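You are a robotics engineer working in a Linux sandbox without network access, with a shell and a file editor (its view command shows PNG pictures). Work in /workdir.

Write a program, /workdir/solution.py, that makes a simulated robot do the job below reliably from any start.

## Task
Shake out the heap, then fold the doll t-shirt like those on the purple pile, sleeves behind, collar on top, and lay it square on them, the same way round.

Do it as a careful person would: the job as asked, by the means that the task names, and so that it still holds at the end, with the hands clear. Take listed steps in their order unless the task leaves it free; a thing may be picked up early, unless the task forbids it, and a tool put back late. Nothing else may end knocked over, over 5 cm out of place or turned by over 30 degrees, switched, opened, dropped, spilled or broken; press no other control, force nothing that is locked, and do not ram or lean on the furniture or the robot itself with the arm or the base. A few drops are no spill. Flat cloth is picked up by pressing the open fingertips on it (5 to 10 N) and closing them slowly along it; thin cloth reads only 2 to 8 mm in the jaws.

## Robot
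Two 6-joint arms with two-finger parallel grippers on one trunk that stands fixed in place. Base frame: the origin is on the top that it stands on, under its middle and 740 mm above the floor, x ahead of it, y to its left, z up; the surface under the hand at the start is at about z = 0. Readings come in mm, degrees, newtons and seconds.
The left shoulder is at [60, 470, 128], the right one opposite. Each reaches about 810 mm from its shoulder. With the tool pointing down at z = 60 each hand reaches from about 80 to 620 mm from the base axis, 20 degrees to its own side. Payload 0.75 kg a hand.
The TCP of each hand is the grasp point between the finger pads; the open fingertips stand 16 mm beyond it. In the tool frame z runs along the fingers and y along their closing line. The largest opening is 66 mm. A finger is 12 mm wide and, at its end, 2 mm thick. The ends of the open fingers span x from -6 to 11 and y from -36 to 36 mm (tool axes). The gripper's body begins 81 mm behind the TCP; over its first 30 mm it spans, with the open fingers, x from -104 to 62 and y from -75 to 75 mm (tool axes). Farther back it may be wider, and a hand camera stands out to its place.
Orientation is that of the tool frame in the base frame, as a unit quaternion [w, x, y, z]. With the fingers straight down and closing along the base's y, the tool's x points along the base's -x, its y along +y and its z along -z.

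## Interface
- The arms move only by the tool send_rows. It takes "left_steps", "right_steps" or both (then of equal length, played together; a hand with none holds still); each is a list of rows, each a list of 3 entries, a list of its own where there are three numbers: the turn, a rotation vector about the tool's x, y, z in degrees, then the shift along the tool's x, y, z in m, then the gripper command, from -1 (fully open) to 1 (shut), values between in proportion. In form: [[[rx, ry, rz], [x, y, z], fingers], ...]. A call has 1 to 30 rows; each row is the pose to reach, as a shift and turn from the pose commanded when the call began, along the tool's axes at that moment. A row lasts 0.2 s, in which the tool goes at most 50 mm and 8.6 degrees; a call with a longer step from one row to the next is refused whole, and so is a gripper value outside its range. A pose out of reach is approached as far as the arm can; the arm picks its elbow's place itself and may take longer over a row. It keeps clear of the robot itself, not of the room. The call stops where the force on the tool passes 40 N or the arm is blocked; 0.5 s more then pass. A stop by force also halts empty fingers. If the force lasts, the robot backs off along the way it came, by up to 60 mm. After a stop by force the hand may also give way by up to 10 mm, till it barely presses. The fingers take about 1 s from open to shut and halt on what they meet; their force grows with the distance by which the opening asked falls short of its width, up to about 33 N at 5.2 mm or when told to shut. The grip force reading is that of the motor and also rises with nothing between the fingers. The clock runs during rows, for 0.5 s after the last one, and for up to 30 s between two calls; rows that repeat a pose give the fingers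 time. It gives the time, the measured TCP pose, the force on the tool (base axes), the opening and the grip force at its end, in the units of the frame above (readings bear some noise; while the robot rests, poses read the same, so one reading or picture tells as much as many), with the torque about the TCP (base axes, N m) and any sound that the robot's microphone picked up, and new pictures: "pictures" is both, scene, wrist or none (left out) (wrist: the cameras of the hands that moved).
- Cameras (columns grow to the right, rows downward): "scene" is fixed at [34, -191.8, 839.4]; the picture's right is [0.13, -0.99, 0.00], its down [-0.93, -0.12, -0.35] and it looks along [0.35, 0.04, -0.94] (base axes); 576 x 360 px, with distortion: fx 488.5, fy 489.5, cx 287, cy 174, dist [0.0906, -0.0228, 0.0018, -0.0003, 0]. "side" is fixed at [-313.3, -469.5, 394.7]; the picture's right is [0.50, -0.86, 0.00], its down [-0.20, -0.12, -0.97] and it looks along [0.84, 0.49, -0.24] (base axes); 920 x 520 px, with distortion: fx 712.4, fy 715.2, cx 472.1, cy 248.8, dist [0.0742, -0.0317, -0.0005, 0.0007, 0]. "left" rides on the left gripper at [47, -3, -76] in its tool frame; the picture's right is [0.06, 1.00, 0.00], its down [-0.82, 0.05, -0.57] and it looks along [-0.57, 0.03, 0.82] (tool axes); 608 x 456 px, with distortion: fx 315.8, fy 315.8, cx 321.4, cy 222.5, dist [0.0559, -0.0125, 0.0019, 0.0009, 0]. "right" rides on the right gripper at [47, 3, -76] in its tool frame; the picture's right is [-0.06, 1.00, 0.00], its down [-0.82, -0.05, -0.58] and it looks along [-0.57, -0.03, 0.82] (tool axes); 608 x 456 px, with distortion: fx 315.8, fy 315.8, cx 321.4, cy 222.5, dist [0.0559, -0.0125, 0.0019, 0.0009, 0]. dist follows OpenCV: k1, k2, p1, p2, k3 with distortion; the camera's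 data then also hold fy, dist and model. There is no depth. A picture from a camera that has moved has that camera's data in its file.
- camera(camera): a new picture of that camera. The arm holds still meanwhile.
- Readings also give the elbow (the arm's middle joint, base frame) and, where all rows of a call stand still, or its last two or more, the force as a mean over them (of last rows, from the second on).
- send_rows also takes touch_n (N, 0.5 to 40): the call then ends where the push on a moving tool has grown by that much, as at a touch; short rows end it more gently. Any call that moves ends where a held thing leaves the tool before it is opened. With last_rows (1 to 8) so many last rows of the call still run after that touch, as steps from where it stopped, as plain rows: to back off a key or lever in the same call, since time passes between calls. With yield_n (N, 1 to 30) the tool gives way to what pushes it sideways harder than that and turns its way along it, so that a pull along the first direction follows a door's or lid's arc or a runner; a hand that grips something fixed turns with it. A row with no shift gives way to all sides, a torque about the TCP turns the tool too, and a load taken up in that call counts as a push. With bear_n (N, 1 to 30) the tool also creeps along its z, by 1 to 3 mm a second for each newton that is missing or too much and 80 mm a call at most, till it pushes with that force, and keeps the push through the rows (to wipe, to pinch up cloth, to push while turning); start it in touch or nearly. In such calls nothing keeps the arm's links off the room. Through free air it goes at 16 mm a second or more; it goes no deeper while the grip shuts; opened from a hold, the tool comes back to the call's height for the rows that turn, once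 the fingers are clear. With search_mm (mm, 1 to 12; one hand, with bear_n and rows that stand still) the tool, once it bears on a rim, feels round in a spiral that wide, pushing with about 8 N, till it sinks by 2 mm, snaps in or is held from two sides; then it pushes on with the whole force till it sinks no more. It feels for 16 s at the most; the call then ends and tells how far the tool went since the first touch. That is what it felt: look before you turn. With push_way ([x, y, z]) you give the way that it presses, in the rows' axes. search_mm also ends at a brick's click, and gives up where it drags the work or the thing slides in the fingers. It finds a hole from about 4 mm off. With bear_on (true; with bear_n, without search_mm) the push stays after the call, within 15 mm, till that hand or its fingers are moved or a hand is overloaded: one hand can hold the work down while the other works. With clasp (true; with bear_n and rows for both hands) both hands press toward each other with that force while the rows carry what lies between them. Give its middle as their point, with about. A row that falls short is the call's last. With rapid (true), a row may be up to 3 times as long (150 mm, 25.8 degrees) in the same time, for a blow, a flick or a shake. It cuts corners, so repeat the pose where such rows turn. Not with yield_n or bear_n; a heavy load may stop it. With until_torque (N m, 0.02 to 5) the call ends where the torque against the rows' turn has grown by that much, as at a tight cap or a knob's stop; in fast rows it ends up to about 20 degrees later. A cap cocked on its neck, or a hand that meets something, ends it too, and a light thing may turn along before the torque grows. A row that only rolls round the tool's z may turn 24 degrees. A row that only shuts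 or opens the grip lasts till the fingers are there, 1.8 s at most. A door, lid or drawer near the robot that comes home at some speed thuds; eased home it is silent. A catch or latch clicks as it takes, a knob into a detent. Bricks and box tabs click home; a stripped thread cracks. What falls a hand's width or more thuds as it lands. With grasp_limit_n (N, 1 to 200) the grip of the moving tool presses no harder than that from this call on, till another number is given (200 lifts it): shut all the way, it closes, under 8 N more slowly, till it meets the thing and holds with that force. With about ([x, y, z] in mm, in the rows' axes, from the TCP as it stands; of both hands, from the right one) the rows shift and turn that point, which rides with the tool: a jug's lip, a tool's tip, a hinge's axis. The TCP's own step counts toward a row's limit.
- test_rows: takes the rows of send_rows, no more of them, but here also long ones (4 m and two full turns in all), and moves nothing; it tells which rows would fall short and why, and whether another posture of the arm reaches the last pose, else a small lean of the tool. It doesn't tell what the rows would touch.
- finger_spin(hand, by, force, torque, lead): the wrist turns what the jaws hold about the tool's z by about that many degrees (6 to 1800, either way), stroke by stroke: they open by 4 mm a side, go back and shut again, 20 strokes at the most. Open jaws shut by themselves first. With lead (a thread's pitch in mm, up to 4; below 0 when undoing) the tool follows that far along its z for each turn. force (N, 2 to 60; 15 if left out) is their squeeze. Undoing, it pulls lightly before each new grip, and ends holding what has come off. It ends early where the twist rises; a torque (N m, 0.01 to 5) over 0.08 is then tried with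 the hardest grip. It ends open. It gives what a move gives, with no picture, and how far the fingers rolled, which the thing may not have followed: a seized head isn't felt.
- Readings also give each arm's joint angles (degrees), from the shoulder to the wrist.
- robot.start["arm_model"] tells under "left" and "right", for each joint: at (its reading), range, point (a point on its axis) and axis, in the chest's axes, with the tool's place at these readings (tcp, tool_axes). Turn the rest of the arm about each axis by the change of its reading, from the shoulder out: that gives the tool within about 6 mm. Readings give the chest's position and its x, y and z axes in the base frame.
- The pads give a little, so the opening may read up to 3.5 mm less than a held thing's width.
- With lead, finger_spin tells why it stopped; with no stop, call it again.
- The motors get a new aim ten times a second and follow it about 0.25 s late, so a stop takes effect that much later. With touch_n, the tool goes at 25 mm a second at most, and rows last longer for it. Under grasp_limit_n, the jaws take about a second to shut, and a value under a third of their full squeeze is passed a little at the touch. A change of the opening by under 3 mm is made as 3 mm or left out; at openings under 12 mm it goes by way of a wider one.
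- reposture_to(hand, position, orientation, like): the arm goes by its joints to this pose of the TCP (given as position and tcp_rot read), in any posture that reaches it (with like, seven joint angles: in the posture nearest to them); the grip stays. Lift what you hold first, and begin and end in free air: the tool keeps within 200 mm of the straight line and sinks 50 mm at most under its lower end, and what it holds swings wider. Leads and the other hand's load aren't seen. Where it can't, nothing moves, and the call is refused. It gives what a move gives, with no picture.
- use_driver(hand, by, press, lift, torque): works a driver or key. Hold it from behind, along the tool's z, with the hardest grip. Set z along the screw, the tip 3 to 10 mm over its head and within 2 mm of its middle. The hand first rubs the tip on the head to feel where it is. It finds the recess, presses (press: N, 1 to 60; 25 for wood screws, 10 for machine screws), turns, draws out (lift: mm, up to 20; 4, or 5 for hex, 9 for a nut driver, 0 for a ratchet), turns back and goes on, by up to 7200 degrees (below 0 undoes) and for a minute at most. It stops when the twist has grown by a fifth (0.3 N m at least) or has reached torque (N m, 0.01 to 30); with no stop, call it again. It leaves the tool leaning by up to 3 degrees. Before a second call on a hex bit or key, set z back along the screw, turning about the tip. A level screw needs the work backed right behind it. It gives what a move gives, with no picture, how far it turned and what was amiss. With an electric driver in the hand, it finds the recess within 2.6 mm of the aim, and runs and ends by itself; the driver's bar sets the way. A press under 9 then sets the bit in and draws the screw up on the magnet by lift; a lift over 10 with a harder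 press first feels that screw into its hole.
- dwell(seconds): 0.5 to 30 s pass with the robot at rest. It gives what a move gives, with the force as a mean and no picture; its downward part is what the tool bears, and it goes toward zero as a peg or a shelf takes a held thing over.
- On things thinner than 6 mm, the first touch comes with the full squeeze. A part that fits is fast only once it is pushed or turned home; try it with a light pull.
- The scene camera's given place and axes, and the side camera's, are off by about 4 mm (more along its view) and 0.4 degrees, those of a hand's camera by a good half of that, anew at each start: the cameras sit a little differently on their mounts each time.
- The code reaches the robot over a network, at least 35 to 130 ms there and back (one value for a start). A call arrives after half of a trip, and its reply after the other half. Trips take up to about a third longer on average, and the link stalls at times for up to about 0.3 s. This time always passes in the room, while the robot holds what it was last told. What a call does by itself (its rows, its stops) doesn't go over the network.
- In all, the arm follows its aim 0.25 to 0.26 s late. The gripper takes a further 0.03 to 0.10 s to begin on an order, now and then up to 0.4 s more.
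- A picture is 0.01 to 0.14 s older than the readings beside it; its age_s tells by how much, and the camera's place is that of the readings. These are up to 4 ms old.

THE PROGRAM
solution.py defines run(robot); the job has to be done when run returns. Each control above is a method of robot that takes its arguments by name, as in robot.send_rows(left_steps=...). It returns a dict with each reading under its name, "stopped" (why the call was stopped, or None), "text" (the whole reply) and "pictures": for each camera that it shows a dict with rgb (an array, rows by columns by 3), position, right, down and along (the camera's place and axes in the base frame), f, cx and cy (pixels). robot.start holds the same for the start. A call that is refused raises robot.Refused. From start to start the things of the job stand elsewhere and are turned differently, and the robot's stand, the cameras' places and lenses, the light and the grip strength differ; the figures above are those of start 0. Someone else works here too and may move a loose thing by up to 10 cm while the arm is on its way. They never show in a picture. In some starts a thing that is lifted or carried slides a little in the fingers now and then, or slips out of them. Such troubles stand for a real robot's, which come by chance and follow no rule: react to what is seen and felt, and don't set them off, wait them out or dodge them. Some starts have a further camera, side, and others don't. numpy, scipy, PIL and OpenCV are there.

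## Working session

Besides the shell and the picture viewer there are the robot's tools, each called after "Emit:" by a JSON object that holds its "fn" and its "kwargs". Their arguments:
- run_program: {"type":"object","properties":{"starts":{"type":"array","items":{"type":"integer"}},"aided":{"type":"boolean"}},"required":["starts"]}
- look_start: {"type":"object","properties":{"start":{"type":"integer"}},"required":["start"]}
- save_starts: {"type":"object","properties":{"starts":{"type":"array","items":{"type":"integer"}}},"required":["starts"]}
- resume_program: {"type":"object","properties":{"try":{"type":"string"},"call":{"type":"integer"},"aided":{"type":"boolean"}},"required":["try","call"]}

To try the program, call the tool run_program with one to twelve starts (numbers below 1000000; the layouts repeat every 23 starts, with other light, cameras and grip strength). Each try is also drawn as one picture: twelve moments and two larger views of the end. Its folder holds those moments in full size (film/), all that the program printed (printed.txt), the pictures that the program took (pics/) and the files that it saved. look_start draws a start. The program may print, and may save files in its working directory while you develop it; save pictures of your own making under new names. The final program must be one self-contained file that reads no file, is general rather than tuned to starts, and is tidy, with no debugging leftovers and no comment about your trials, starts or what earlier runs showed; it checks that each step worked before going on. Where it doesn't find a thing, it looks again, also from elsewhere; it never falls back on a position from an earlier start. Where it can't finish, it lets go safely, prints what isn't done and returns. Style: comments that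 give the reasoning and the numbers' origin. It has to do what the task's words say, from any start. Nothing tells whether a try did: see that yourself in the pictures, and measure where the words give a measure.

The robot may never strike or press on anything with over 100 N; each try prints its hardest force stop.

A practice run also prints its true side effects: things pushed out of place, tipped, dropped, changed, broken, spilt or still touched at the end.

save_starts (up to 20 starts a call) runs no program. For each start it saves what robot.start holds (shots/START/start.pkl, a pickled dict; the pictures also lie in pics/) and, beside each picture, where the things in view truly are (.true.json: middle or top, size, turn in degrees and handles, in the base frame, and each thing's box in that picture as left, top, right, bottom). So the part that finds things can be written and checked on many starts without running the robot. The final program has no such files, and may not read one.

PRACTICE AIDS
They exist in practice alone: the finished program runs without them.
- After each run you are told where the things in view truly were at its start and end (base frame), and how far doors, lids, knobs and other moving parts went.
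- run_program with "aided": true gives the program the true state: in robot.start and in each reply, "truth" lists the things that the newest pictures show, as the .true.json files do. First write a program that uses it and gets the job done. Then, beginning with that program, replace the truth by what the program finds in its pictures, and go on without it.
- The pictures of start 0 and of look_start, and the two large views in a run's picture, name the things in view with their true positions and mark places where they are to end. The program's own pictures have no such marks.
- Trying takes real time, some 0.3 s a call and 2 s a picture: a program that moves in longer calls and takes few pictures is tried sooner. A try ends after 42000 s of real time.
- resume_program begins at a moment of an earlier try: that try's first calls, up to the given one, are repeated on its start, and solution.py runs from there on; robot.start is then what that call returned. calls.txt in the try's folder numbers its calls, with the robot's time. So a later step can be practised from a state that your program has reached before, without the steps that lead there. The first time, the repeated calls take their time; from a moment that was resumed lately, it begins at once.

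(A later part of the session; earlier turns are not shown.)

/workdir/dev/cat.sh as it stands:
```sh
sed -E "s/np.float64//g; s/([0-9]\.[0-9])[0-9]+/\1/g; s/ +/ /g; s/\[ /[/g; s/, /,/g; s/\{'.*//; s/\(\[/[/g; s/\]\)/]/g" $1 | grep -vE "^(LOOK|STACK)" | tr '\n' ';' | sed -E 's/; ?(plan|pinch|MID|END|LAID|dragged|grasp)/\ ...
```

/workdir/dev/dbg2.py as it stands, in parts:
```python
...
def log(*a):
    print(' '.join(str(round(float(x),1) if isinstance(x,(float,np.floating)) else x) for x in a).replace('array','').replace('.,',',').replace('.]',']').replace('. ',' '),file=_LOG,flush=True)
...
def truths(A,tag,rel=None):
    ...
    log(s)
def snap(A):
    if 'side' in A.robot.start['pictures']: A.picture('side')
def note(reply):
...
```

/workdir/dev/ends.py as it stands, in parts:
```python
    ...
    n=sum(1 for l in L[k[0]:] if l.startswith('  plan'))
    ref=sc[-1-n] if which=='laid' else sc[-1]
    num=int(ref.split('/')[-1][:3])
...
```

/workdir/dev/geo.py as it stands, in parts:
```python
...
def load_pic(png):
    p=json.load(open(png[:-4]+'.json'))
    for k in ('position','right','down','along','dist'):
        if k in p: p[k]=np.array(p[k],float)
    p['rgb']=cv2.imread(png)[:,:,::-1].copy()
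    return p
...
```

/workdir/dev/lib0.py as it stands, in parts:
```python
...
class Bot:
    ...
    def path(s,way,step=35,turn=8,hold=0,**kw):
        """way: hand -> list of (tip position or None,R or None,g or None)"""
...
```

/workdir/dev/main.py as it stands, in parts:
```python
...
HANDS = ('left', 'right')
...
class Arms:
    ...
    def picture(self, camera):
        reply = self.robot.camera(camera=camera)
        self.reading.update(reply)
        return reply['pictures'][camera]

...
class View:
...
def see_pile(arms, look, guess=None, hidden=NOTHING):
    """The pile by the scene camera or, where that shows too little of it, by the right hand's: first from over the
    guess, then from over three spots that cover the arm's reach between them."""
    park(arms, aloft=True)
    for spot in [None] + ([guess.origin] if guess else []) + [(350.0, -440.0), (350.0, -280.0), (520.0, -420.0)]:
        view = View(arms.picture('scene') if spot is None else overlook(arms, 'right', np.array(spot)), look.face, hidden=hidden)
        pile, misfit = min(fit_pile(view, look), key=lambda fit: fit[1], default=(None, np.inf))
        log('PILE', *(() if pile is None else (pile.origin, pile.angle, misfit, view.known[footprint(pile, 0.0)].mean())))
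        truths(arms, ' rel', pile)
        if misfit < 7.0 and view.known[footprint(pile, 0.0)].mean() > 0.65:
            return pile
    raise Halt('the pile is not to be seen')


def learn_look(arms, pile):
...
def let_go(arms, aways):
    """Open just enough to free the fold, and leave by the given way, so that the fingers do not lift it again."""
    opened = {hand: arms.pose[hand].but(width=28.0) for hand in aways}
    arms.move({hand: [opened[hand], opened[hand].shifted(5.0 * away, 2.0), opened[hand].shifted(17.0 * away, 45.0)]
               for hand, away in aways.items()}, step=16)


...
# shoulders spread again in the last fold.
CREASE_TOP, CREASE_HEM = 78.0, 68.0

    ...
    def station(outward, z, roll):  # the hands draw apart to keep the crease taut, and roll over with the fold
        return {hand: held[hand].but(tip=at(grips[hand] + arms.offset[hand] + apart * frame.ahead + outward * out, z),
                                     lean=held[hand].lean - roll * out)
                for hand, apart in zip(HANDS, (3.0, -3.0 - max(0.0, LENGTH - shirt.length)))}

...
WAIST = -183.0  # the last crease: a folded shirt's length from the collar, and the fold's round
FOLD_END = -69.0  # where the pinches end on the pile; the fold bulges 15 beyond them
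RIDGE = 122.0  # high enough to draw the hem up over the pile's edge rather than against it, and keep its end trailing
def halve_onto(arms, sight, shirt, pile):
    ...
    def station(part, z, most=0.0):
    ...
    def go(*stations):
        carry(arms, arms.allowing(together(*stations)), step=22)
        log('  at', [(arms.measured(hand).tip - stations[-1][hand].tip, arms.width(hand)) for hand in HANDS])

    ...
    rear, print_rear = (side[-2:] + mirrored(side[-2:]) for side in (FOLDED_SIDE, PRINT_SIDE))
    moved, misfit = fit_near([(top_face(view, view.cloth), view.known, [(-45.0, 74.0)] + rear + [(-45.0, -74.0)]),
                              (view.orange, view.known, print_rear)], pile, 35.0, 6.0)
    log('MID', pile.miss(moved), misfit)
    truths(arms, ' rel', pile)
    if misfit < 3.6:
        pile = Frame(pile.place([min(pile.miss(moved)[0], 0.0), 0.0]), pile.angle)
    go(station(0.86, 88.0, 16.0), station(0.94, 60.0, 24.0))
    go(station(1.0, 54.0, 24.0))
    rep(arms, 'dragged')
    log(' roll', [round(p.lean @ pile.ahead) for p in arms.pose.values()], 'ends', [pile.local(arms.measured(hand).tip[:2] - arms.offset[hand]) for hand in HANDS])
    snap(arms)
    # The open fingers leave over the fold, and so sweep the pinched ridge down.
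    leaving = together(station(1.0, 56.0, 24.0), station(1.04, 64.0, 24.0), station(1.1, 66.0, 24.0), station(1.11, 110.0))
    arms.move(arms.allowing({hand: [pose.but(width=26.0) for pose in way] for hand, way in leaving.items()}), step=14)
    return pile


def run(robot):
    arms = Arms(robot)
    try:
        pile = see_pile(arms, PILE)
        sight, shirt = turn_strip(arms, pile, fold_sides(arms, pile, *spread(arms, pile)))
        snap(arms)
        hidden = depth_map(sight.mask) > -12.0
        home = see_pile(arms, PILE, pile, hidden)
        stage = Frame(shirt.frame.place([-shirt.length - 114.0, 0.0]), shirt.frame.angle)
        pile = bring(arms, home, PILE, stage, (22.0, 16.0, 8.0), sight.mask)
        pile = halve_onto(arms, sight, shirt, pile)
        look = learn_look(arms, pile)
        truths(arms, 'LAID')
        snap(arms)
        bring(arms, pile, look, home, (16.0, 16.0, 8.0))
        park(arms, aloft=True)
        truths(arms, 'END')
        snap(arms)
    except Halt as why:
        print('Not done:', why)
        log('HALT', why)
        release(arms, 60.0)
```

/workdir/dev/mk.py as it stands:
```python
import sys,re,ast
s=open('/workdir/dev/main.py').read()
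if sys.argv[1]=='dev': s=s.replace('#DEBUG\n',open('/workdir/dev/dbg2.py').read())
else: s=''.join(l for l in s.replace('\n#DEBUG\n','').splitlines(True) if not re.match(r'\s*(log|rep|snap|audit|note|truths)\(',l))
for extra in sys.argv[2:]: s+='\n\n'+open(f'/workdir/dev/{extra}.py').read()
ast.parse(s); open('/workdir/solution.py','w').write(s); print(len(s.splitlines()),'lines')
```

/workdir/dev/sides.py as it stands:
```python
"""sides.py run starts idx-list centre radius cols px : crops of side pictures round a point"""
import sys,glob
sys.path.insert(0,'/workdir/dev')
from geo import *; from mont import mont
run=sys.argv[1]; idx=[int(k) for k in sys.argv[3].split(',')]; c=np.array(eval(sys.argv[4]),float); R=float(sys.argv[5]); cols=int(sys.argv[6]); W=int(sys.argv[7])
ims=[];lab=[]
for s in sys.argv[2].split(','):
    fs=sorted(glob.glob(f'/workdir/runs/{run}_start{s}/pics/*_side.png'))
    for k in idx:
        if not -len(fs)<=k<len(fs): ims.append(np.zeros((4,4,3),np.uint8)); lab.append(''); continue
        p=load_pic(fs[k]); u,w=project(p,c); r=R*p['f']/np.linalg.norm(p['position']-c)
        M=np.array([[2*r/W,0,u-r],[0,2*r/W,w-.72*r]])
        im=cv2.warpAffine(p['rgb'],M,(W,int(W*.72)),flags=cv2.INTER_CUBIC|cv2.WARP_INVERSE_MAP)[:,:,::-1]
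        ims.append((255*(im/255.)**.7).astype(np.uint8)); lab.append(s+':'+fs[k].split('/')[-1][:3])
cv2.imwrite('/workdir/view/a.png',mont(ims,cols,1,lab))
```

Emit:
{"fn": "resume_program", "kwargs": {"try": "032_start118", "call": 88, "aided": true}}

```text
start 118: the program ran to its end; ended at 218 s after 28 calls; force stops 0; side effects: doll pile was pushed out of place; picture: runs/035_start118/film.png
truly, at the start (base frame, mm): purple doll t-shirt middle [383.0, -135.0, 21.0], its own corners (two of the hem, then the upper outer ends) [[299.0, -189.0, 2.0], [351.0, -192.0, 21.0], [444.0, -242.0, 3.0], [380.0, -35.0, 1.0]], the middle of its top edge [455.0, -192.0, 8.0], 27% lying open; blue eye middle [314.0, 353.0, 64.0], turned -90.0 degrees; blue eye middle [314.0, 317.0, 64.0], turned -90.0 degrees; leaflet middle [589.0, 335.0, 133.0], turned -90.0 degrees; folded doll t-shirt middle [301.0, -444.0, 30.0], turned -82.0 degrees; folded doll t-shirt middle [311.0, -435.0, 10.0], turned -85.0 degrees; scrap tray middle [235.0, 200.0, 11.0], turned -86.0 degrees
truly, at the end (base frame, mm): purple doll t-shirt middle [249.0, -182.0, 52.0], its own corners (two of the hem, then the upper outer ends) [[322.0, -97.0, 49.0], [338.0, -223.0, 50.0], [287.0, -160.0, 45.0], [293.0, -180.0, 55.0]], the middle of its top edge [325.0, -149.0, 47.0], 31% lying open; blue eye middle [314.0, 353.0, 64.0], turned -90.0 degrees; blue eye middle [314.0, 317.0, 64.0], turned -90.0 degrees; scrap tray middle [235.0, 200.0, 11.0], turned -86.0 degrees; leaflet middle [589.0, 335.0, 133.0], turned -90.0 degrees
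```

```bash
cd /workdir; sh dev/cat.sh runs/035_start118/log.txt | tail -4; grep ^STACK runs/035_start118/log.txt | tr -d ' '; grep -o "top_z.\{8\}" runs/035_start118/log.txt; python3 dev/sides.py 035 118 2,3 "(250,-180,45)" 130 2 600; cp view/a.png /tmp/s1.png; python3 dev/ends.py 035 118 end scene 1 .625 c; python3 -c "
import cv2,numpy as np
cv2.imwrite('view/a.png',np.hstack([cv2.imread('/tmp/s1.png'),cv2.imread('view/c.png')[:432]]))"
```

```text
pinch t=202.2 | l [462 -28 2] e=[-5 -7 7] w=7.7 | r [510 -128 0] e=[1 0 7] w=7.7; miss [[0,-3],[3,4]]; band -73.5 73.3 grips [-1 44] [4 -50]; at [([-1,1,-6],4.5),([5,1,3],7.3)]; at [([0,-2,-2],4.5),([-1,-1,4],7.3)]; at [([1,0,5],4.5),([0,-0,4],7.3)]
MID [-0 -0 1] 2.2; true rel [[-7,-11,1],[-1,-9,-1]]; at [([-1,2,13],4.5),([-0,-0,5],7.3)]; at [([2,-2,5],4.5),([0,2,2],7.3)]
dragged t=211.5 | l [178 -147 59] e=[-1 -2 -7] w=4.5 | r [216 -261 56] e=[0 3 0] w=7.3; roll [16,19] ends [[-69,48],[-64,-55]]
LAID ;
STACK[[-82,70],[-86,-58],[-54,-71],[-27,-71],[22,-84],[52,-85],[66,-66],[75,-33],[82,-23],[74,8],[78,41],[87,56],[84,79],[55,81],[47,95],[38,98],[-34,75],[-82,70]]
top_z': 78.0,
```

View /workdir/view/a.png

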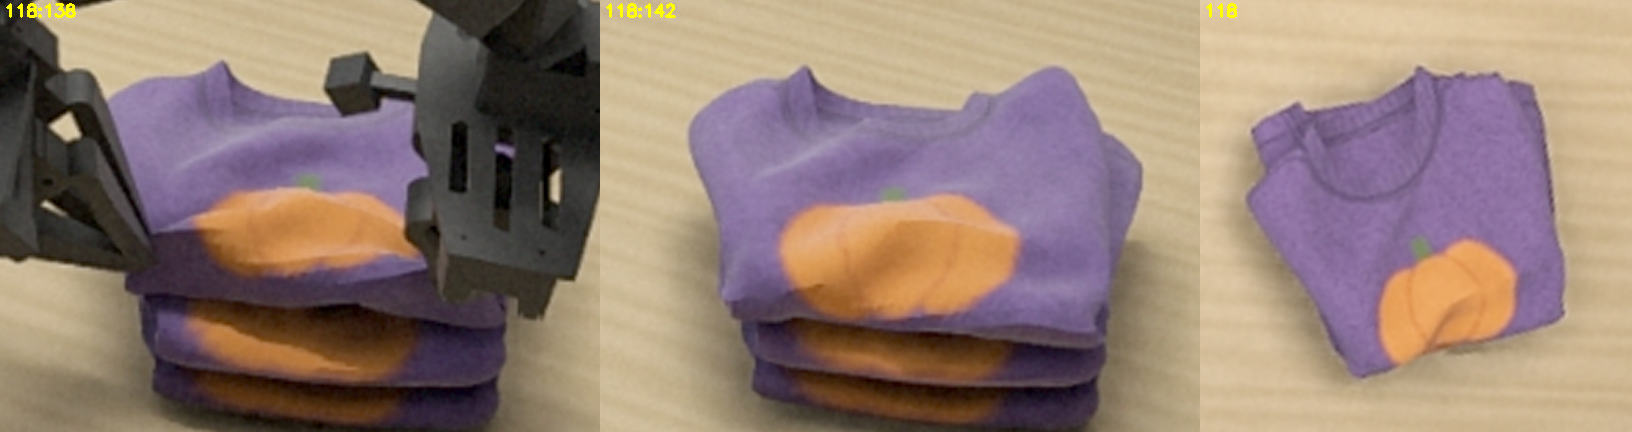

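```bash
cd /workdir && python3 - <<'E'
s=open('dev/main.py').read()
def sub(a,b,n=1):
    global s
    assert s.count(a)==n,(a,s.count(a)); s=s.replace(a,b)
a=s.index("    # The open fingers leave over the fold"); b=s.index("    return pile\n\n\ndef run")
s=s[:a]+"    let_go(arms, {hand: -0.7 * pile.ahead for hand in HANDS})\n"+s[b:]
sub("FOLD_END = -69.0","FOLD_END = -73.0")
sub("go(station(1.0, 54.0, 24.0))","go(station(1.0, 55.0, 24.0))")
sub("CREASE_TOP, CREASE_HEM = 78.0, 68.0","CREASE_TOP, CREASE_HEM = 75.0, 70.0")
sub("        truths(arms, 'END')\n","        snap(arms, 'scene')\n        truths(arms, 'END')\n")
open('dev/main.py','w').write(s)
d=open('dev/dbg2.py').read()
d=d.replace("def snap(A):\n    if 'side' in A.robot.start['pictures']: A.picture('side')","def snap(A,cam='side'):\n    if cam in A.robot.start['pictures']: A.picture(cam)")
open('dev/dbg2.py','w').write(d)
E
cat > dev/e_var.py <<'E'
_run=run
def run(robot):
    global RIDGE
    RIDGE=(104.0,122.0)[int(abs(robot.start['pictures']['scene']['position'][0])*10)%2]
    log('RIDGE',RIDGE)
    _run(robot)
E
python3 - <<'E'
import pickle
for n in (106,111,117,120,123,124,131,132,133,136,138,139,126,129,130,137,140,141):
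    s=pickle.load(open(f'/workdir/shots/{n}/start.pkl','rb')); print(n,n%23,int(abs(s['pictures']['scene']['position'][0])*10)%2,'side' in s['pictures'],end='; ')
E
python3 dev/mk.py dev; python3 dev/dry.py q 3 | tr '\n' '|' | cut -c1-400; python3 dev/mk.py dev e_var
```

```text
106 14 1 True; 111 19 1 True; 117 2 0 True; 120 5 1 True; 123 8 0 True; 124 9 0 True; 131 16 1 True; 132 17 0 True; 133 18 1 True; 136 21 1 True; 138 0 1 True; 139 1 0 True; 126 11 1 True; 129 14 1 True; 130 15 1 True; 137 22 0 True; 140 2 0 True; 141 3 0 True; 1054 lines
== 3 183 s cpu 4|  plan 426.9 [(1, 267, 17)]|BROUGHT 1.0 [-2 -4  0] 128.2| roll [8, 13] ends [([-71,  62]), ([-73, -64])]|  plan 540.4 [(3, 127, -28), (3, 136, 10)]|  plan 286.3 [(3, 137, 9)]|BROUGHT 1.0 [14 -1 -1] 182.0|
1062 lines
```

Emit:
{"fn": "run_program", "kwargs": {"starts": [106,111,120,131,136,138,117,123,124,132,139,137], "aided": true}}

```text
start 106: the program ran to its end; ended at 255 s after 138 calls; force stops 0; side effects: none; picture: runs/036_start106/film.png
truly, at the start (base frame, mm): purple doll t-shirt middle [361.0, -126.0, 21.0], its own corners (two of the hem, then the upper outer ends) [[334.0, -223.0, 2.0], [375.0, -190.0, 21.0], [477.0, -165.0, 3.0], [291.0, -55.0, 1.0]], the middle of its top edge [452.0, -121.0, 8.0], 27% lying open; blue eye middle [314.0, 353.0, 64.0], turned -90.0 degrees; blue eye middle [314.0, 317.0, 64.0], turned -90.0 degrees; folded doll t-shirt middle [405.0, -473.0, 30.0], turned -120.0 degrees; leaflet middle [589.0, 335.0, 133.0], turned -90.0 degrees; folded doll t-shirt middle [413.0, -474.0, 10.0], turned -123.0 degrees; scrap tray middle [235.0, 200.0, 11.0], turned -86.0 degrees
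truly, at the end (base frame, mm): purple doll t-shirt middle [412.0, -482.0, 53.0], its own corners (two of the hem, then the upper outer ends) [[524.0, -467.0, 52.0], [442.0, -547.0, 48.0], [464.0, -491.0, 45.0], [422.0, -508.0, 51.0]], the middle of its top edge [473.0, -548.0, 36.0], 30% lying open; blue eye middle [314.0, 353.0, 64.0], turned -90.0 degrees; blue eye middle [314.0, 317.0, 64.0], turned -90.0 degrees; scrap tray middle [235.0, 200.0, 11.0], turned -86.0 degrees; leaflet middle [582.0, 354.0, 133.0], turned -92.0 degrees; folded doll t-shirt middle [415.0, -466.0, 30.0], turned -124.0 degrees; folded doll t-shirt middle [412.0, -467.0, 10.0], turned -123.0 degrees

start 111: the program ran to its end; ended at 232 s after 112 calls; force stops 0; side effects: none; picture: runs/036_start111/film.png
truly, at the start (base frame, mm): purple doll t-shirt middle [358.0, -210.0, 21.0], its own corners (two of the hem, then the upper outer ends) [[308.0, -297.0, 2.0], [356.0, -275.0, 21.0], [462.0, -276.0, 3.0], [309.0, -123.0, 1.0]], the middle of its top edge [448.0, -227.0, 8.0], 27% lying open; blue eye middle [314.0, 353.0, 64.0], turned -90.0 degrees; blue eye middle [314.0, 317.0, 64.0], turned -90.0 degrees; leaflet middle [589.0, 335.0, 133.0], turned -90.0 degrees; folded doll t-shirt middle [445.0, -480.0, 30.0], turned -62.0 degrees; folded doll t-shirt middle [449.0, -470.0, 10.0], turned -65.0 degrees; scrap tray middle [235.0, 200.0, 11.0], turned -86.0 degrees
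truly, at the end (base frame, mm): purple doll t-shirt middle [457.0, -482.0, 52.0], its own corners (two of the hem, then the upper outer ends) [[499.0, -405.0, 49.0], [528.0, -475.0, 50.0], [488.0, -437.0, 45.0], [506.0, -489.0, 54.0]], the middle of its top edge [541.0, -456.0, 42.0], 29% lying open; blue eye middle [314.0, 353.0, 64.0], turned -90.0 degrees; blue eye middle [314.0, 317.0, 64.0], turned -90.0 degrees; scrap tray middle [235.0, 200.0, 11.0], turned -86.0 degrees; leaflet middle [589.0, 335.0, 133.0], turned -90.0 degrees; folded doll t-shirt middle [456.0, -471.0, 30.0], turned -64.0 degrees; folded doll t-shirt middle [462.0, -463.0, 10.0], turned -65.0 degrees

start 120: the program ran to its end; ended at 238 s after 111 calls; force stops 0; side effects: none; picture: runs/036_start120/film.png
truly, at the start (base frame, mm): purple doll t-shirt middle [311.0, -184.0, 21.0], its own corners (two of the hem, then the upper outer ends) [[251.0, -264.0, 2.0], [301.0, -248.0, 21.0], [406.0, -262.0, 3.0], [272.0, -92.0, 1.0]], the middle of its top edge [398.0, -212.0, 8.0], 27% lying open; blue eye middle [314.0, 353.0, 64.0], turned -90.0 degrees; blue eye middle [314.0, 317.0, 64.0], turned -90.0 degrees; folded doll t-shirt middle [325.0, -430.0, 30.0], turned -92.0 degrees; leaflet middle [589.0, 335.0, 133.0], turned -90.0 degrees; folded doll t-shirt middle [333.0, -429.0, 10.0], turned -95.0 degrees; scrap tray middle [235.0, 200.0, 11.0], turned -86.0 degrees
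truly, at the end (base frame, mm): purple doll t-shirt middle [318.0, -426.0, 53.0], its own corners (two of the hem, then the upper outer ends) [[390.0, -386.0, 49.0], [383.0, -458.0, 50.0], [349.0, -387.0, 49.0], [364.0, -434.0, 49.0]], the middle of its top edge [407.0, -430.0, 43.0], 28% lying open; blue eye middle [314.0, 353.0, 64.0], turned -90.0 degrees; blue eye middle [314.0, 317.0, 64.0], turned -90.0 degrees; scrap tray middle [235.0, 200.0, 11.0], turned -86.0 degrees; leaflet middle [588.0, 338.0, 133.0], turned -90.0 degrees; folded doll t-shirt middle [324.0, -427.0, 30.0], turned -93.0 degrees; folded doll t-shirt middle [330.0, -429.0, 10.0], turned -92.0 degrees

start 131: the program ran to its end; ended at 244 s after 133 calls; force stops 0; side effects: none; picture: runs/036_start131/film.png
truly, at the start (base frame, mm): purple doll t-shirt middle [380.0, -126.0, 21.0], its own corners (two of the hem, then the upper outer ends) [[356.0, -224.0, 2.0], [396.0, -190.0, 21.0], [498.0, -162.0, 3.0], [308.0, -57.0, 1.0]], the middle of its top edge [471.0, -118.0, 8.0], 26% lying open; folded doll t-shirt middle [386.0, -427.0, 30.0], turned -117.0 degrees; blue eye middle [314.0, 353.0, 64.0], turned -90.0 degrees; folded doll t-shirt middle [394.0, -429.0, 10.0], turned -120.0 degrees; blue eye middle [314.0, 317.0, 64.0], turned -90.0 degrees; leaflet middle [589.0, 335.0, 133.0], turned -90.0 degrees; scrap tray middle [235.0, 200.0, 11.0], turned -86.0 degrees
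truly, at the end (base frame, mm): purple doll t-shirt middle [393.0, -423.0, 53.0], its own corners (two of the hem, then the upper outer ends) [[493.0, -420.0, 45.0], [422.0, -497.0, 52.0], [407.0, -478.0, 55.0], [428.0, -460.0, 50.0]], the middle of its top edge [471.0, -459.0, 42.0], 30% lying open; blue eye middle [314.0, 353.0, 64.0], turned -90.0 degrees; blue eye middle [314.0, 317.0, 64.0], turned -90.0 degrees; scrap tray middle [235.0, 200.0, 11.0], turned -86.0 degrees; leaflet middle [588.0, 342.0, 133.0], turned -90.0 degrees; folded doll t-shirt middle [391.0, -416.0, 30.0], turned -114.0 degrees; folded doll t-shirt middle [386.0, -423.0, 10.0], turned -115.0 degrees

start 136: the program ran to its end; ended at 212 s after 113 calls; force stops 0; side effects: none; picture: runs/036_start136/film.png
truly, at the start (base frame, mm): purple doll t-shirt middle [416.0, -178.0, 21.0], its own corners (two of the hem, then the upper outer ends) [[341.0, -246.0, 2.0], [394.0, -240.0, 21.0], [494.0, -273.0, 3.0], [395.0, -81.0, 1.0]], the middle of its top edge [496.0, -222.0, 8.0], 27% lying open; blue eye middle [364.0, 353.0, 64.0], turned -90.0 degrees; eye clamp middle [351.0, 335.0, 58.0], turned -90.0 degrees; blue eye middle [364.0, 317.0, 64.0], turned -90.0 degrees; leaflet middle [639.0, 335.0, 133.0], turned -90.0 degrees; scrap tray middle [285.0, 200.0, 11.0], turned -86.0 degrees; folded doll t-shirt middle [393.0, -378.0, 30.0], turned -109.0 degrees; folded doll t-shirt middle [401.0, -383.0, 10.0], turned -112.0 degrees
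truly, at the end (base frame, mm): purple doll t-shirt middle [395.0, -376.0, 53.0], its own corners (two of the hem, then the upper outer ends) [[463.0, -338.0, 42.0], [443.0, -409.0, 52.0], [446.0, -390.0, 52.0], [482.0, -355.0, 44.0]], the middle of its top edge [482.0, -416.0, 39.0], 32% lying open; blue eye middle [364.0, 353.0, 64.0], turned -90.0 degrees; blue eye middle [364.0, 317.0, 64.0], turned -90.0 degrees; scrap tray middle [285.0, 200.0, 11.0], turned -86.0 degrees; leaflet middle [639.0, 335.0, 133.0], turned -90.0 degrees; folded doll t-shirt middle [399.0, -372.0, 30.0], turned -106.0 degrees; folded doll t-shirt middle [396.0, -381.0, 10.0], turned -104.0 degrees

start 138: the program ran to its end; ended at 222 s after 117 calls; force stops 0; side effects: none; picture: runs/036_start138/film.png
truly, at the start (base frame, mm): purple doll t-shirt middle [400.0, -124.0, 21.0], its own corners (two of the hem, then the upper outer ends) [[365.0, -219.0, 2.0], [409.0, -189.0, 21.0], [513.0, -171.0, 3.0], [336.0, -47.0, 1.0]], the middle of its top edge [491.0, -125.0, 8.0], 26% lying open; blue eye middle [314.0, 353.0, 64.0], turned -90.0 degrees; blue eye middle [314.0, 317.0, 64.0], turned -90.0 degrees; leaflet middle [589.0, 335.0, 133.0], turned -90.0 degrees; folded doll t-shirt middle [313.0, -485.0, 30.0], turned -68.0 degrees; folded doll t-shirt middle [319.0, -473.0, 10.0], turned -70.0 degrees; scrap tray middle [235.0, 200.0, 11.0], turned -86.0 degrees
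truly, at the end (base frame, mm): purple doll t-shirt middle [304.0, -498.0, 51.0], its own corners (two of the hem, then the upper outer ends) [[346.0, -429.0, 50.0], [382.0, -517.0, 46.0], [350.0, -466.0, 46.0], [343.0, -506.0, 53.0]], the middle of its top edge [389.0, -460.0, 42.0], 31% lying open; blue eye middle [314.0, 353.0, 64.0], turned -90.0 degrees; blue eye middle [314.0, 317.0, 64.0], turned -90.0 degrees; scrap tray middle [235.0, 200.0, 11.0], turned -86.0 degrees; leaflet middle [589.0, 335.0, 133.0], turned -90.0 degrees; folded doll t-shirt middle [311.0, -483.0, 30.0], turned -68.0 degrees; folded doll t-shirt middle [322.0, -472.0, 10.0], turned -72.0 degrees

start 117: the program ran to its end; ended at 231 s after 121 calls; force stops 0; side effects: doll tee is still touched; picture: runs/036_start117/film.png
truly, at the start (base frame, mm): purple doll t-shirt middle [373.0, -123.0, 21.0], its own corners (two of the hem, then the upper outer ends) [[323.0, -210.0, 2.0], [371.0, -188.0, 21.0], [477.0, -189.0, 3.0], [323.0, -37.0, 1.0]], the middle of its top edge [463.0, -140.0, 8.0], 27% lying open; scrap tray middle [235.0, 200.0, 11.0], turned -86.0 degrees; folded doll t-shirt middle [263.0, -432.0, 30.0], turned -84.0 degrees; folded doll t-shirt middle [273.0, -425.0, 10.0], turned -86.0 degrees
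truly, at the end (base frame, mm): purple doll t-shirt middle [245.0, -437.0, 52.0], its own corners (two of the hem, then the upper outer ends) [[286.0, -381.0, 47.0], [307.0, -444.0, 49.0], [289.0, -391.0, 46.0], [300.0, -456.0, 57.0]], the middle of its top edge [338.0, -413.0, 42.0], 29% lying open; blue eye middle [314.0, 353.0, 64.0], turned -90.0 degrees; blue eye middle [314.0, 317.0, 64.0], turned -90.0 degrees; scrap tray middle [235.0, 200.0, 11.0], turned -86.0 degrees; leaflet middle [589.0, 335.0, 133.0], turned -90.0 degrees; folded doll t-shirt middle [261.0, -429.0, 30.0], turned -83.0 degrees; folded doll t-shirt middle [269.0, -424.0, 10.0], turned -83.0 degrees

start 123: the program ran to its end; ended at 222 s after 117 calls; force stops 0; side effects: none; picture: runs/036_start123/film.png
truly, at the start (base frame, mm): purple doll t-shirt middle [363.0, -123.0, 21.0], its own corners (two of the hem, then the upper outer ends) [[305.0, -205.0, 2.0], [355.0, -187.0, 21.0], [460.0, -198.0, 3.0], [321.0, -32.0, 1.0]], the middle of its top edge [451.0, -148.0, 8.0], 26% lying open; blue eye middle [314.0, 353.0, 64.0], turned -90.0 degrees; blue eye middle [314.0, 317.0, 64.0], turned -90.0 degrees; leaflet middle [589.0, 335.0, 133.0], turned -90.0 degrees; folded doll t-shirt middle [375.0, -488.0, 30.0], turned -107.0 degrees; folded doll t-shirt middle [383.0, -494.0, 10.0], turned -110.0 degrees; scrap tray middle [235.0, 200.0, 11.0], turned -86.0 degrees
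truly, at the end (base frame, mm): purple doll t-shirt middle [374.0, -495.0, 52.0], its own corners (two of the hem, then the upper outer ends) [[460.0, -449.0, 48.0], [432.0, -523.0, 51.0], [395.0, -521.0, 58.0], [392.0, -507.0, 58.0]], the middle of its top edge [461.0, -531.0, 42.0], 29% lying open; blue eye middle [314.0, 353.0, 64.0], turned -90.0 degrees; blue eye middle [314.0, 317.0, 64.0], turned -90.0 degrees; scrap tray middle [235.0, 200.0, 11.0], turned -86.0 degrees; leaflet middle [586.0, 345.0, 133.0], turned -91.0 degrees; folded doll t-shirt middle [379.0, -482.0, 30.0], turned -100.0 degrees; folded doll t-shirt middle [382.0, -491.0, 10.0], turned -99.0 degrees

start 124: the program ran to its end; ended at 218 s after 112 calls; force stops 0; side effects: none; picture: runs/036_start124/film.png
truly, at the start (base frame, mm): purple doll t-shirt middle [370.0, -113.0, 21.0], its own corners (two of the hem, then the upper outer ends) [[319.0, -199.0, 2.0], [368.0, -178.0, 21.0], [473.0, -180.0, 3.0], [321.0, -26.0, 1.0]], the middle of its top edge [460.0, -131.0, 8.0], 27% lying open; blue eye middle [314.0, 353.0, 64.0], turned -90.0 degrees; blue eye middle [314.0, 317.0, 64.0], turned -90.0 degrees; folded doll t-shirt middle [410.0, -411.0, 30.0], turned -61.0 degrees; leaflet middle [589.0, 335.0, 133.0], turned -90.0 degrees; folded doll t-shirt middle [415.0, -401.0, 10.0], turned -64.0 degrees; scrap tray middle [235.0, 200.0, 11.0], turned -86.0 degrees
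truly, at the end (base frame, mm): purple doll t-shirt middle [411.0, -405.0, 53.0], its own corners (two of the hem, then the upper outer ends) [[453.0, -339.0, 49.0], [484.0, -394.0, 49.0], [426.0, -348.0, 49.0], [449.0, -415.0, 53.0]], the middle of its top edge [493.0, -361.0, 40.0], 28% lying open; blue eye middle [314.0, 353.0, 64.0], turned -90.0 degrees; blue eye middle [314.0, 317.0, 64.0], turned -90.0 degrees; scrap tray middle [235.0, 200.0, 11.0], turned -86.0 degrees; leaflet middle [589.0, 335.0, 133.0], turned -90.0 degrees; folded doll t-shirt middle [411.0, -403.0, 30.0], turned -62.0 degrees; folded doll t-shirt middle [414.0, -397.0, 10.0], turned -62.0 degrees

start 132: the program ran to its end; ended at 216 s after 105 calls; force stops 0; side effects: none; picture: runs/036_start132/film.png
truly, at the start (base frame, mm): purple doll t-shirt middle [285.0, -181.0, 21.0], its own corners (two of the hem, then the upper outer ends) [[215.0, -253.0, 2.0], [266.0, -244.0, 21.0], [368.0, -272.0, 3.0], [258.0, -85.0, 1.0]], the middle of its top edge [368.0, -220.0, 8.0], 27% lying open; blue eye middle [314.0, 353.0, 64.0], turned -90.0 degrees; blue eye middle [314.0, 317.0, 64.0], turned -90.0 degrees; leaflet middle [589.0, 335.0, 133.0], turned -90.0 degrees; folded doll t-shirt middle [312.0, -421.0, 30.0], turned -98.0 degrees; folded doll t-shirt middle [320.0, -426.0, 10.0], turned -101.0 degrees; scrap tray middle [235.0, 200.0, 11.0], turned -86.0 degrees
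truly, at the end (base frame, mm): purple doll t-shirt middle [301.0, -420.0, 52.0], its own corners (two of the hem, then the upper outer ends) [[373.0, -372.0, 47.0], [362.0, -430.0, 47.0], [356.0, -387.0, 47.0], [329.0, -467.0, 59.0]], the middle of its top edge [391.0, -462.0, 37.0], 30% lying open; blue eye middle [314.0, 353.0, 64.0], turned -90.0 degrees; blue eye middle [314.0, 317.0, 64.0], turned -90.0 degrees; scrap tray middle [235.0, 200.0, 11.0], turned -86.0 degrees; leaflet middle [589.0, 335.0, 133.0], turned -90.0 degrees; folded doll t-shirt middle [306.0, -413.0, 30.0], turned -102.0 degrees; folded doll t-shirt middle [311.0, -422.0, 10.0], turned -100.0 degrees

start 139: the program ran to its end; ended at 232 s after 126 calls; force stops 0; side effects: none; picture: runs/036_start139/film.png
truly, at the start (base frame, mm): purple doll t-shirt middle [340.0, -197.0, 21.0], its own corners (two of the hem, then the upper outer ends) [[264.0, -264.0, 2.0], [317.0, -258.0, 21.0], [416.0, -293.0, 3.0], [320.0, -99.0, 1.0]], the middle of its top edge [419.0, -242.0, 8.0], 27% lying open; folded doll t-shirt middle [398.0, -467.0, 30.0], turned -112.0 degrees; folded doll t-shirt middle [406.0, -472.0, 10.0], turned -114.0 degrees; scrap tray middle [235.0, 200.0, 11.0], turned -86.0 degrees; blue eye middle [314.0, 317.0, 64.0], turned -90.0 degrees; blue eye middle [314.0, 353.0, 64.0], turned -90.0 degrees
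truly, at the end (base frame, mm): purple doll t-shirt middle [382.0, -464.0, 53.0], its own corners (two of the hem, then the upper outer ends) [[476.0, -449.0, 47.0], [420.0, -513.0, 49.0], [388.0, -503.0, 65.0], [404.0, -488.0, 55.0]], the middle of its top edge [465.0, -506.0, 42.0], 30% lying open; blue eye middle [314.0, 353.0, 64.0], turned -90.0 degrees; blue eye middle [314.0, 317.0, 64.0], turned -90.0 degrees; scrap tray middle [235.0, 200.0, 11.0], turned -86.0 degrees; leaflet middle [588.0, 338.0, 133.0], turned -90.0 degrees; folded doll t-shirt middle [389.0, -459.0, 30.0], turned -114.0 degrees; folded doll t-shirt middle [384.0, -465.0, 10.0], turned -111.0 degrees

start 137: the program ran to its end; ended at 215 s after 108 calls; force stops 0; side effects: none; picture: runs/036_start137/film.png
truly, at the start (base frame, mm): purple doll t-shirt middle [342.0, -105.0, 21.0], its own corners (two of the hem, then the upper outer ends) [[256.0, -156.0, 2.0], [309.0, -160.0, 21.0], [400.0, -213.0, 3.0], [342.0, -5.0, 1.0]], the middle of its top edge [412.0, -164.0, 8.0], 26% lying open; folded doll t-shirt middle [307.0, -406.0, 30.0], turned -66.0 degrees; folded doll t-shirt middle [313.0, -394.0, 10.0], turned -69.0 degrees; scrap tray middle [235.0, 200.0, 11.0], turned -86.0 degrees
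truly, at the end (base frame, mm): purple doll t-shirt middle [300.0, -412.0, 52.0], its own corners (two of the hem, then the upper outer ends) [[351.0, -352.0, 49.0], [365.0, -420.0, 53.0], [332.0, -350.0, 50.0], [340.0, -416.0, 53.0]], the middle of its top edge [389.0, -374.0, 40.0], 29% lying open; scrap tray middle [235.0, 200.0, 11.0], turned -86.0 degrees; leaflet middle [589.0, 335.0, 133.0], turned -90.0 degrees; folded doll t-shirt middle [304.0, -407.0, 30.0], turned -70.0 degrees; folded doll t-shirt middle [313.0, -397.0, 10.0], turned -73.0 degrees
```

```bash
cd /workdir; cp dev/main.py dev/main_036.py; A=106,111,120,131,136,138,117,123,124,132,139,137; python3 dev/ends.py 036 $A end scene 6 .95 a; python3 dev/ends.py 036 $A laid side 6 .95 b; python3 -c "
import cv2,numpy as np
cv2.imwrite('view/a.png',np.vstack([cv2.imread('view/a.png')[:,:1700],cv2.imread('view/b.png')[:,:1700]]))"; for s in $(echo $A | tr , ' '); do echo -n "$s: "; grep -E "^(END|MID)" runs/036_start$s/log.txt | sed -E "s/\{'.*//; s/ +/ /g; s/\[ /[/g; s/, /,/g; s/END pile.*lower/lower/" | tr '\n' ' '; awk '/^BROUGHT/{f++} f==1&&/^(pinch|dragged)/' runs/036_start$s/log.txt | grep -oE "w=[0-9.]+" | tr '\n' ' ' | tr -d 'w='; echo; done
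```

```text
106: MID [-1 -1 0] 2.1 lower [([-2,-3,1])] corners [[-83,-68,51],[82,-102,49],[84,77,45],[-60,58,45]] oc [[91,60,52],[68,-52,48],[55,7,45],[29,-31,51]] neck [[94,-36,36]] centre [[6,-15,53]] top 74.0  8.2 8.0 5.2 7.5 
111: MID [-1 -1 -2] 2.4 lower [([9,5,-1])] corners [[-78,59,51],[-89,-63,64],[73,-98,55],[73,69,56]] oc [[68,40,49],[63,-35,50],[44,17,45],[37,-38,54]] neck [[83,-24,42]] centre [[-4,-10,52]] top 72.0  6.1 6.8 6.5 6.8 
120: MID [-1 2 1] 2.5 lower [([6,-2,1])] corners [[-83,60,58],[-83,-74,59],[82,-74,55],[60,88,56]] oc [[64,44,49],[61,-28,50],[23,41,49],[40,-5,49]] neck [[83,1,43]] centre [[-6,1,53]] top 73.0  6.7 6.5 6.7 6.3 
131: MID [-0 -1 3] 2.5 lower [([-2,-8,-1])] corners [[-78,-72,61],[61,-96,56],[89,77,46],[-62,68,55]] oc [[95,38,45],[61,-61,52],[40,-50,55],[52,-25,50]] neck [[91,-7,42]] centre [[5,-6,53]] top 73.0  6.8 8.2 3.4 8.0 
136: MID [-1 -0 1] 2.7 lower [([-0,-9,2])] corners [[-78,-83,58],[80,-93,46],[75,83,56],[-82,63,57]] oc [[52,50,42],[52,-23,52],[50,-4,52],[75,39,44]] neck [[92,-19,39]] centre [[-3,-5,53]] top 78.0  6.3 8.4 3.0 7.9 
138: MID [-1 1 -2] 2.8 lower [([14,6,-4])] corners [[-94,65,53],[-94,-72,57],[68,-101,44],[62,77,50]] oc [[53,37,50],[53,-58,46],[43,1,46],[21,-33,53]] neck [[81,-8,42]] centre [[-12,-11,51]] top 71.0  6.8 8.0 6.6 7.7 
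117: MID [-1 -7 -7] 2.7 lower [([9,4,0])] corners [[-93,52,44],[-81,-80,51],[84,-78,52],[48,84,51]] oc [[31,45,47],[44,-20,49],[32,34,46],[35,-32,57]] neck [[78,6,42]] centre [[-17,-6,52]] top 75.0  3.5 8.0 3.5 4.2 4.2 7.3 
123: MID [-1 1 0] 2.3 lower [([5,-8,1])] corners [[-86,-65,58],[68,-106,43],[69,74,51],[-71,61,53]] oc [[74,47,48],[59,-31,51],[23,-36,58],[17,-22,58]] neck [[89,-34,42]] centre [[-3,-14,52]] top 78.0  4.4 7.3 7.7 7.3 7.0 
124: MID [-1 -2 -2] 2.3 lower [([5,4,0])] corners [[-77,61,54],[-79,-66,59],[86,-76,54],[79,74,52]] oc [[67,37,49],[69,-26,49],[39,42,49],[28,-28,53]] neck [[92,-1,40]] centre [[-1,-2,53]] top 75.0  7.4 6.6 7.7 6.4 
132: MID [-1 1 0] 2.5 lower [([7,-8,2])] corners [[-84,-73,60],[84,-95,46],[89,54,53],[-79,58,59]] oc [[57,54,47],[58,-5,47],[44,36,47],[34,-48,59]] neck [[93,-30,37]] centre [[-3,-8,52]] top 70.0  6.5 6.5 3.8 6.3 
139: MID [-1 -3 -1] 2.4 lower [([-2,-8,3])] corners [[-85,-65,50],[68,-97,55],[70,84,47],[-80,61,59]] oc [[75,45,47],[50,-37,49],[17,-41,65],[25,-20,55]] neck [[89,-12,42]] centre [[-4,-7,53]] top 77.0  7.3 6.7 6.6 6.6 
137: MID [-4 -3 -2] 2.2 lower [([12,6,-3])] corners [[-84,58,53],[-80,-70,63],[89,-73,51],[74,77,48]] oc [[63,36,49],[53,-33,53],[46,44,50],[31,-21,53]] neck [[91,2,40]] centre [[-5,-3,52]] top 73.0  7.4 8.1 7.1 7.4 
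```

View /workdir/view/a.png

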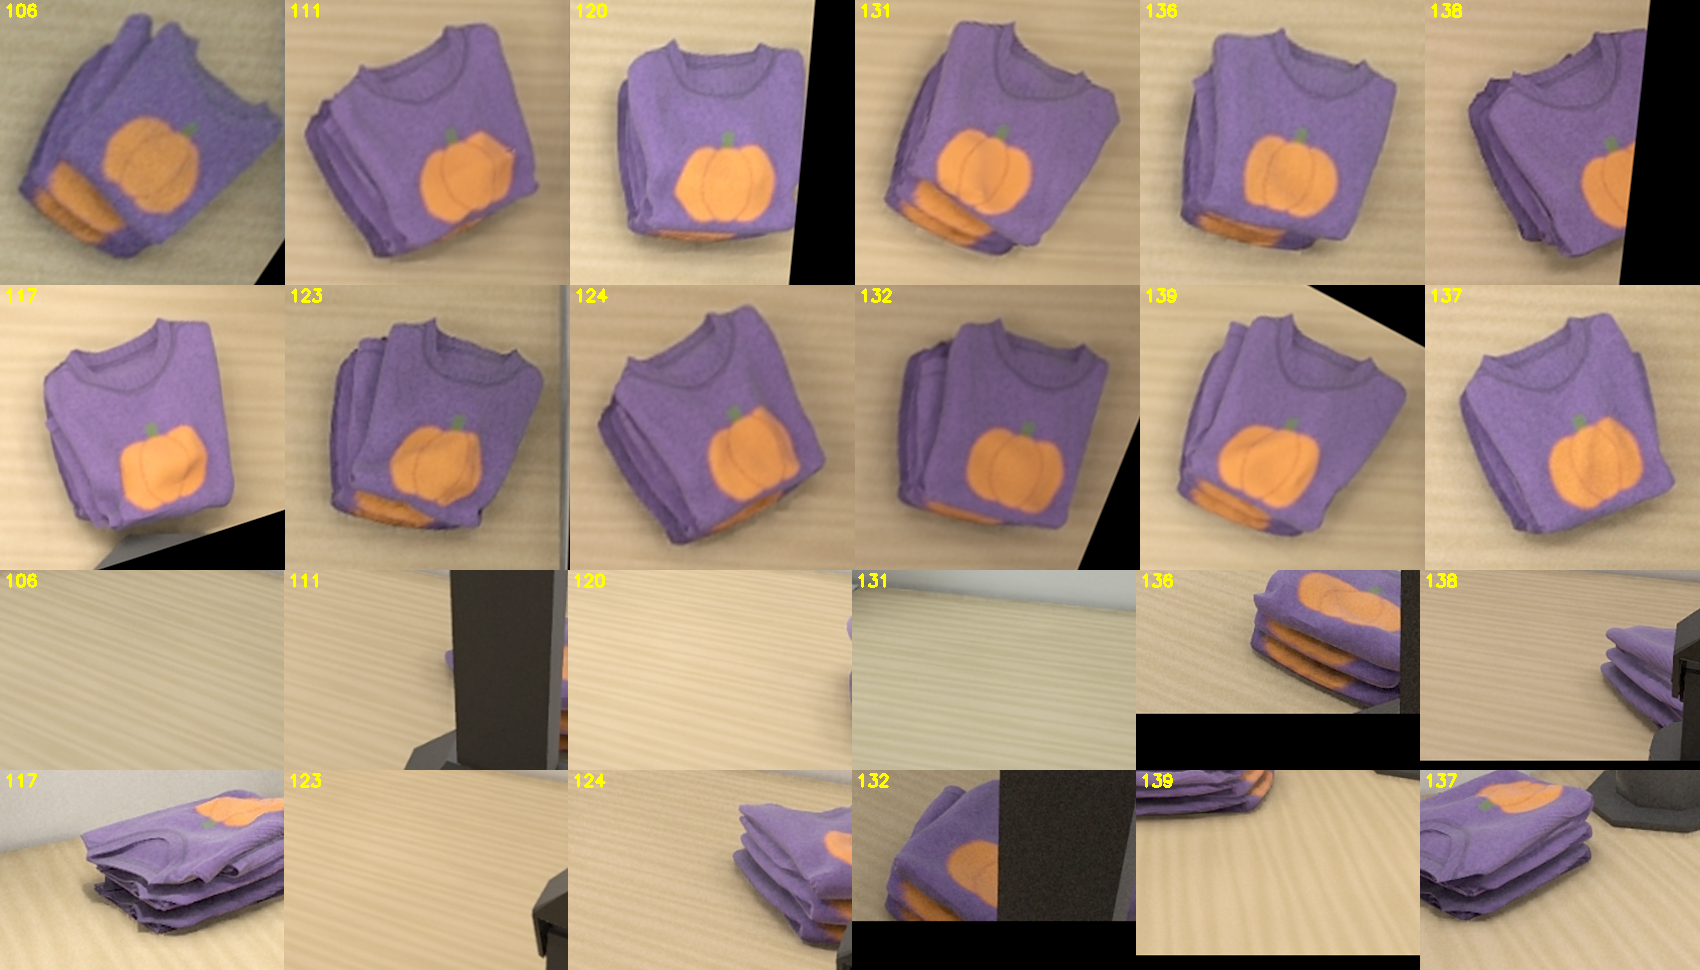

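```bash
cd /workdir && python3 - <<'E'
s=open('dev/ends.py').read()
s=s.replace("ref=sc[-1-n] if which=='laid' else sc[-1]","""ref=sc[-1]
    if which=='laid':
        t=float(re.search(r'dragged t=(\\S+)','\\n'.join(L)).group(1)); calls=[l.split() for l in open(d+'/calls.txt')]
        later=sum(1 for l in L[k[0]:] if l.startswith('PILE') or l.startswith('END'))
        ref=[f for f in sc if S['purple_things'](S['View'](load_pic(f),50.)) and S['GRID'][S['purple_things'](S['View'](load_pic(f),50.))[0]].mean(0)[1]>-240][-1 if n==0 else -1]
        cand=[f for f in sc[-(later+2):] if (lambda th: th and np.linalg.norm(S['GRID'][th[0]].mean(0)-[255,-190])<55)(S['purple_things'](S['View'](load_pic(f),50.)))]
        ref=sc[-1-n-(1 if any(l.startswith('END') for l in L) and run>='036' else 0)]""")
import re
s=re.sub(r"        t=float.*?\n        ref=sc\[-1-n","        ref=sc[-1-n",s,flags=re.S)
open('dev/ends.py','w').write(s)
E
A=106,111,120,131,136,138,117,123,124,132,139,137; python3 dev/ends.py 036 $A laid scene 6 .95 a; python3 dev/ends.py 036 $A laid side 6 .95 b; python3 -c "
import cv2,numpy as np
cv2.imwrite('view/a.png',np.vstack([cv2.imread('view/a.png')[:,:1700],cv2.imread('view/b.png')[:,:1700]]))"
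cat > dev/laid.py <<'E'
import sys,re,numpy as np
sys.path.insert(0,'/workdir/dev')
run=sys.argv[1]
def U(a): return np.array([np.cos(np.radians(a)),np.sin(np.radians(a))])
for s in sys.argv[2].split(','):
    L=open(f'/workdir/runs/{run}_start{s}/log.txt').read().split('\n')
    k=[i for i,l in enumerate(L) if l.startswith('MID')]
    if not k: print(s,'-'); continue
    k=k[0]; nums=lambda l:[float(x) for x in re.findall(r'-?\d+\.?\d*',l)]
    j=max(i for i in range(k) if L[i].startswith('PILE')); p=nums(L[j]); r=nums(L[k+1]) if 'true rel' in L[k+1] else nums(L[j+1])
    a=p[2]; o=np.array(p[:2])+r[0]*U(a)+r[1]*U(a+90); a+=r[2]
    l=[l for l in L if l.startswith('LAID')][0]
    if "{'name'" in l:
        t=eval(l[5:]); f=lambda q:((np.array(q)[:,:2]-o)@np.array([U(a),U(a+90)]).T).round().astype(int).tolist()
        c=sorted(f(t['corners']),key=lambda q:(q[0]>0,q[1])); out=f"corners {c} neck {f([t['neck']])} centre {f([t['centre']])}"
    else: out=l[l.index('corners'):l.index(' top')]
    print(s,'rel',r[:3],out.replace(' ',''),'|',[x for x in L if x.startswith('BROUGHT')][0][11:-5],[x for x in L if x.startswith(' band')][0].replace('  ',' '))
E
python3 dev/laid.py 036 $A
```

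```text
106 rel [0.0, -1.0, 0.0] corners[[-83,-64],[-57,61],[81,-102],[84,78]]neck[[93,-36]]centre[[8,-14]] |  [-5 -6 -3]   band -68.3 67.2 grips [ 2 41] [ 3 -48]
111 rel [-6.0, -2.0, 1.0] corners[[-85,-65],[-82,54],[73,-97],[73,70]]neck[[83,-22]]centre[[-4,-10]] |  [ 3 -1  1]   band -69.1 72.2 grips [ 0 43] [ 5 -48]
120 rel [-3.0, -3.0, 0.0] corners[[-82,-74],[-87,54],[83,-73],[61,93]]neck[[83,2]]centre[[-6,1]] |  [-2  3  2]   band -70.3 64.8 grips [ 1 40] [ 4 -45]
131 rel [-8.0, -8.0, 2.0] corners[[-89,-61],[-61,69],[56,-98],[88,75]]neck[[88,-8]]centre[[2,-6]] |  [ 1 -7 -7]   band -80.1 68.8 grips [-1 46] [ 5 -52]
136 rel [-5.0, -3.0, 1.0] corners[[-80,-79],[-82,65],[74,-97],[69,90]]neck[[90,-18]]centre[[-3,-3]] |  [10 -5 -2]   band -69.5 69.1 grips [-7 41] [ 6 -48]
138 rel [7.0, -0.0, 0.0] corners[[-93,-69],[-92,68],[67,-102],[63,77]]neck[[80,-8]]centre[[-13,-10]] |  [12 -0 -1]   band -68.3 74.9 grips [ 3 41] [ 3 -50]
117 rel [0.0, -2.0, 1.0] corners[[-82,-77],[-100,46],[82,-77],[47,88]]neck[[76,7]]centre[[-17,-4]] |  [ 0 -0 -1]   band -66.3 68.0 grips [-5 23] [ 2 -45]
123 rel [7.0, -5.0, 1.0] corners[[-87,-64],[-71,59],[66,-105],[67,74]]neck[[86,-34]]centre[[-5,-13]] |  [  8 -11  -5]   band -67.3 71.6 grips [ 4 36] [ 3 -45]
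124 rel [-10.0, -3.0, 0.0] corners[[-81,-63],[-77,63],[84,-77],[78,74]]neck[[90,-2]]centre[[-2,-1]] |  [10 -0  2]   band -72.3 60.1 grips [-2 41] [ 6 -45]
132 rel [-1.0, -6.0, 0.0] corners[[-86,-70],[-84,56],[81,-95],[88,54]]neck[[92,-29]]centre[[-4,-7]] |  [14 -3  0]   band -70.1 66.6 grips [ 7 43] [ 4 -44]
139 rel [1.0, -3.0, 0.0] corners[[-90,-64],[-79,60],[65,-99],[70,82]]neck[[86,-13]]centre[[-5,-7]] |  [ 5 -4 -2]   band -69.2 67.7 grips [ 4 40] [ 2 -45]
137 rel [-3.0, -1.0, 0.0] corners[[-87,-65],[-88,57],[87,-72],[70,79]]neck[[87,3]]centre[[-8,-3]] |  [ 9 -3 -7]   band -65.4 67.6 grips [ 1 36] [ 5 -45]
```

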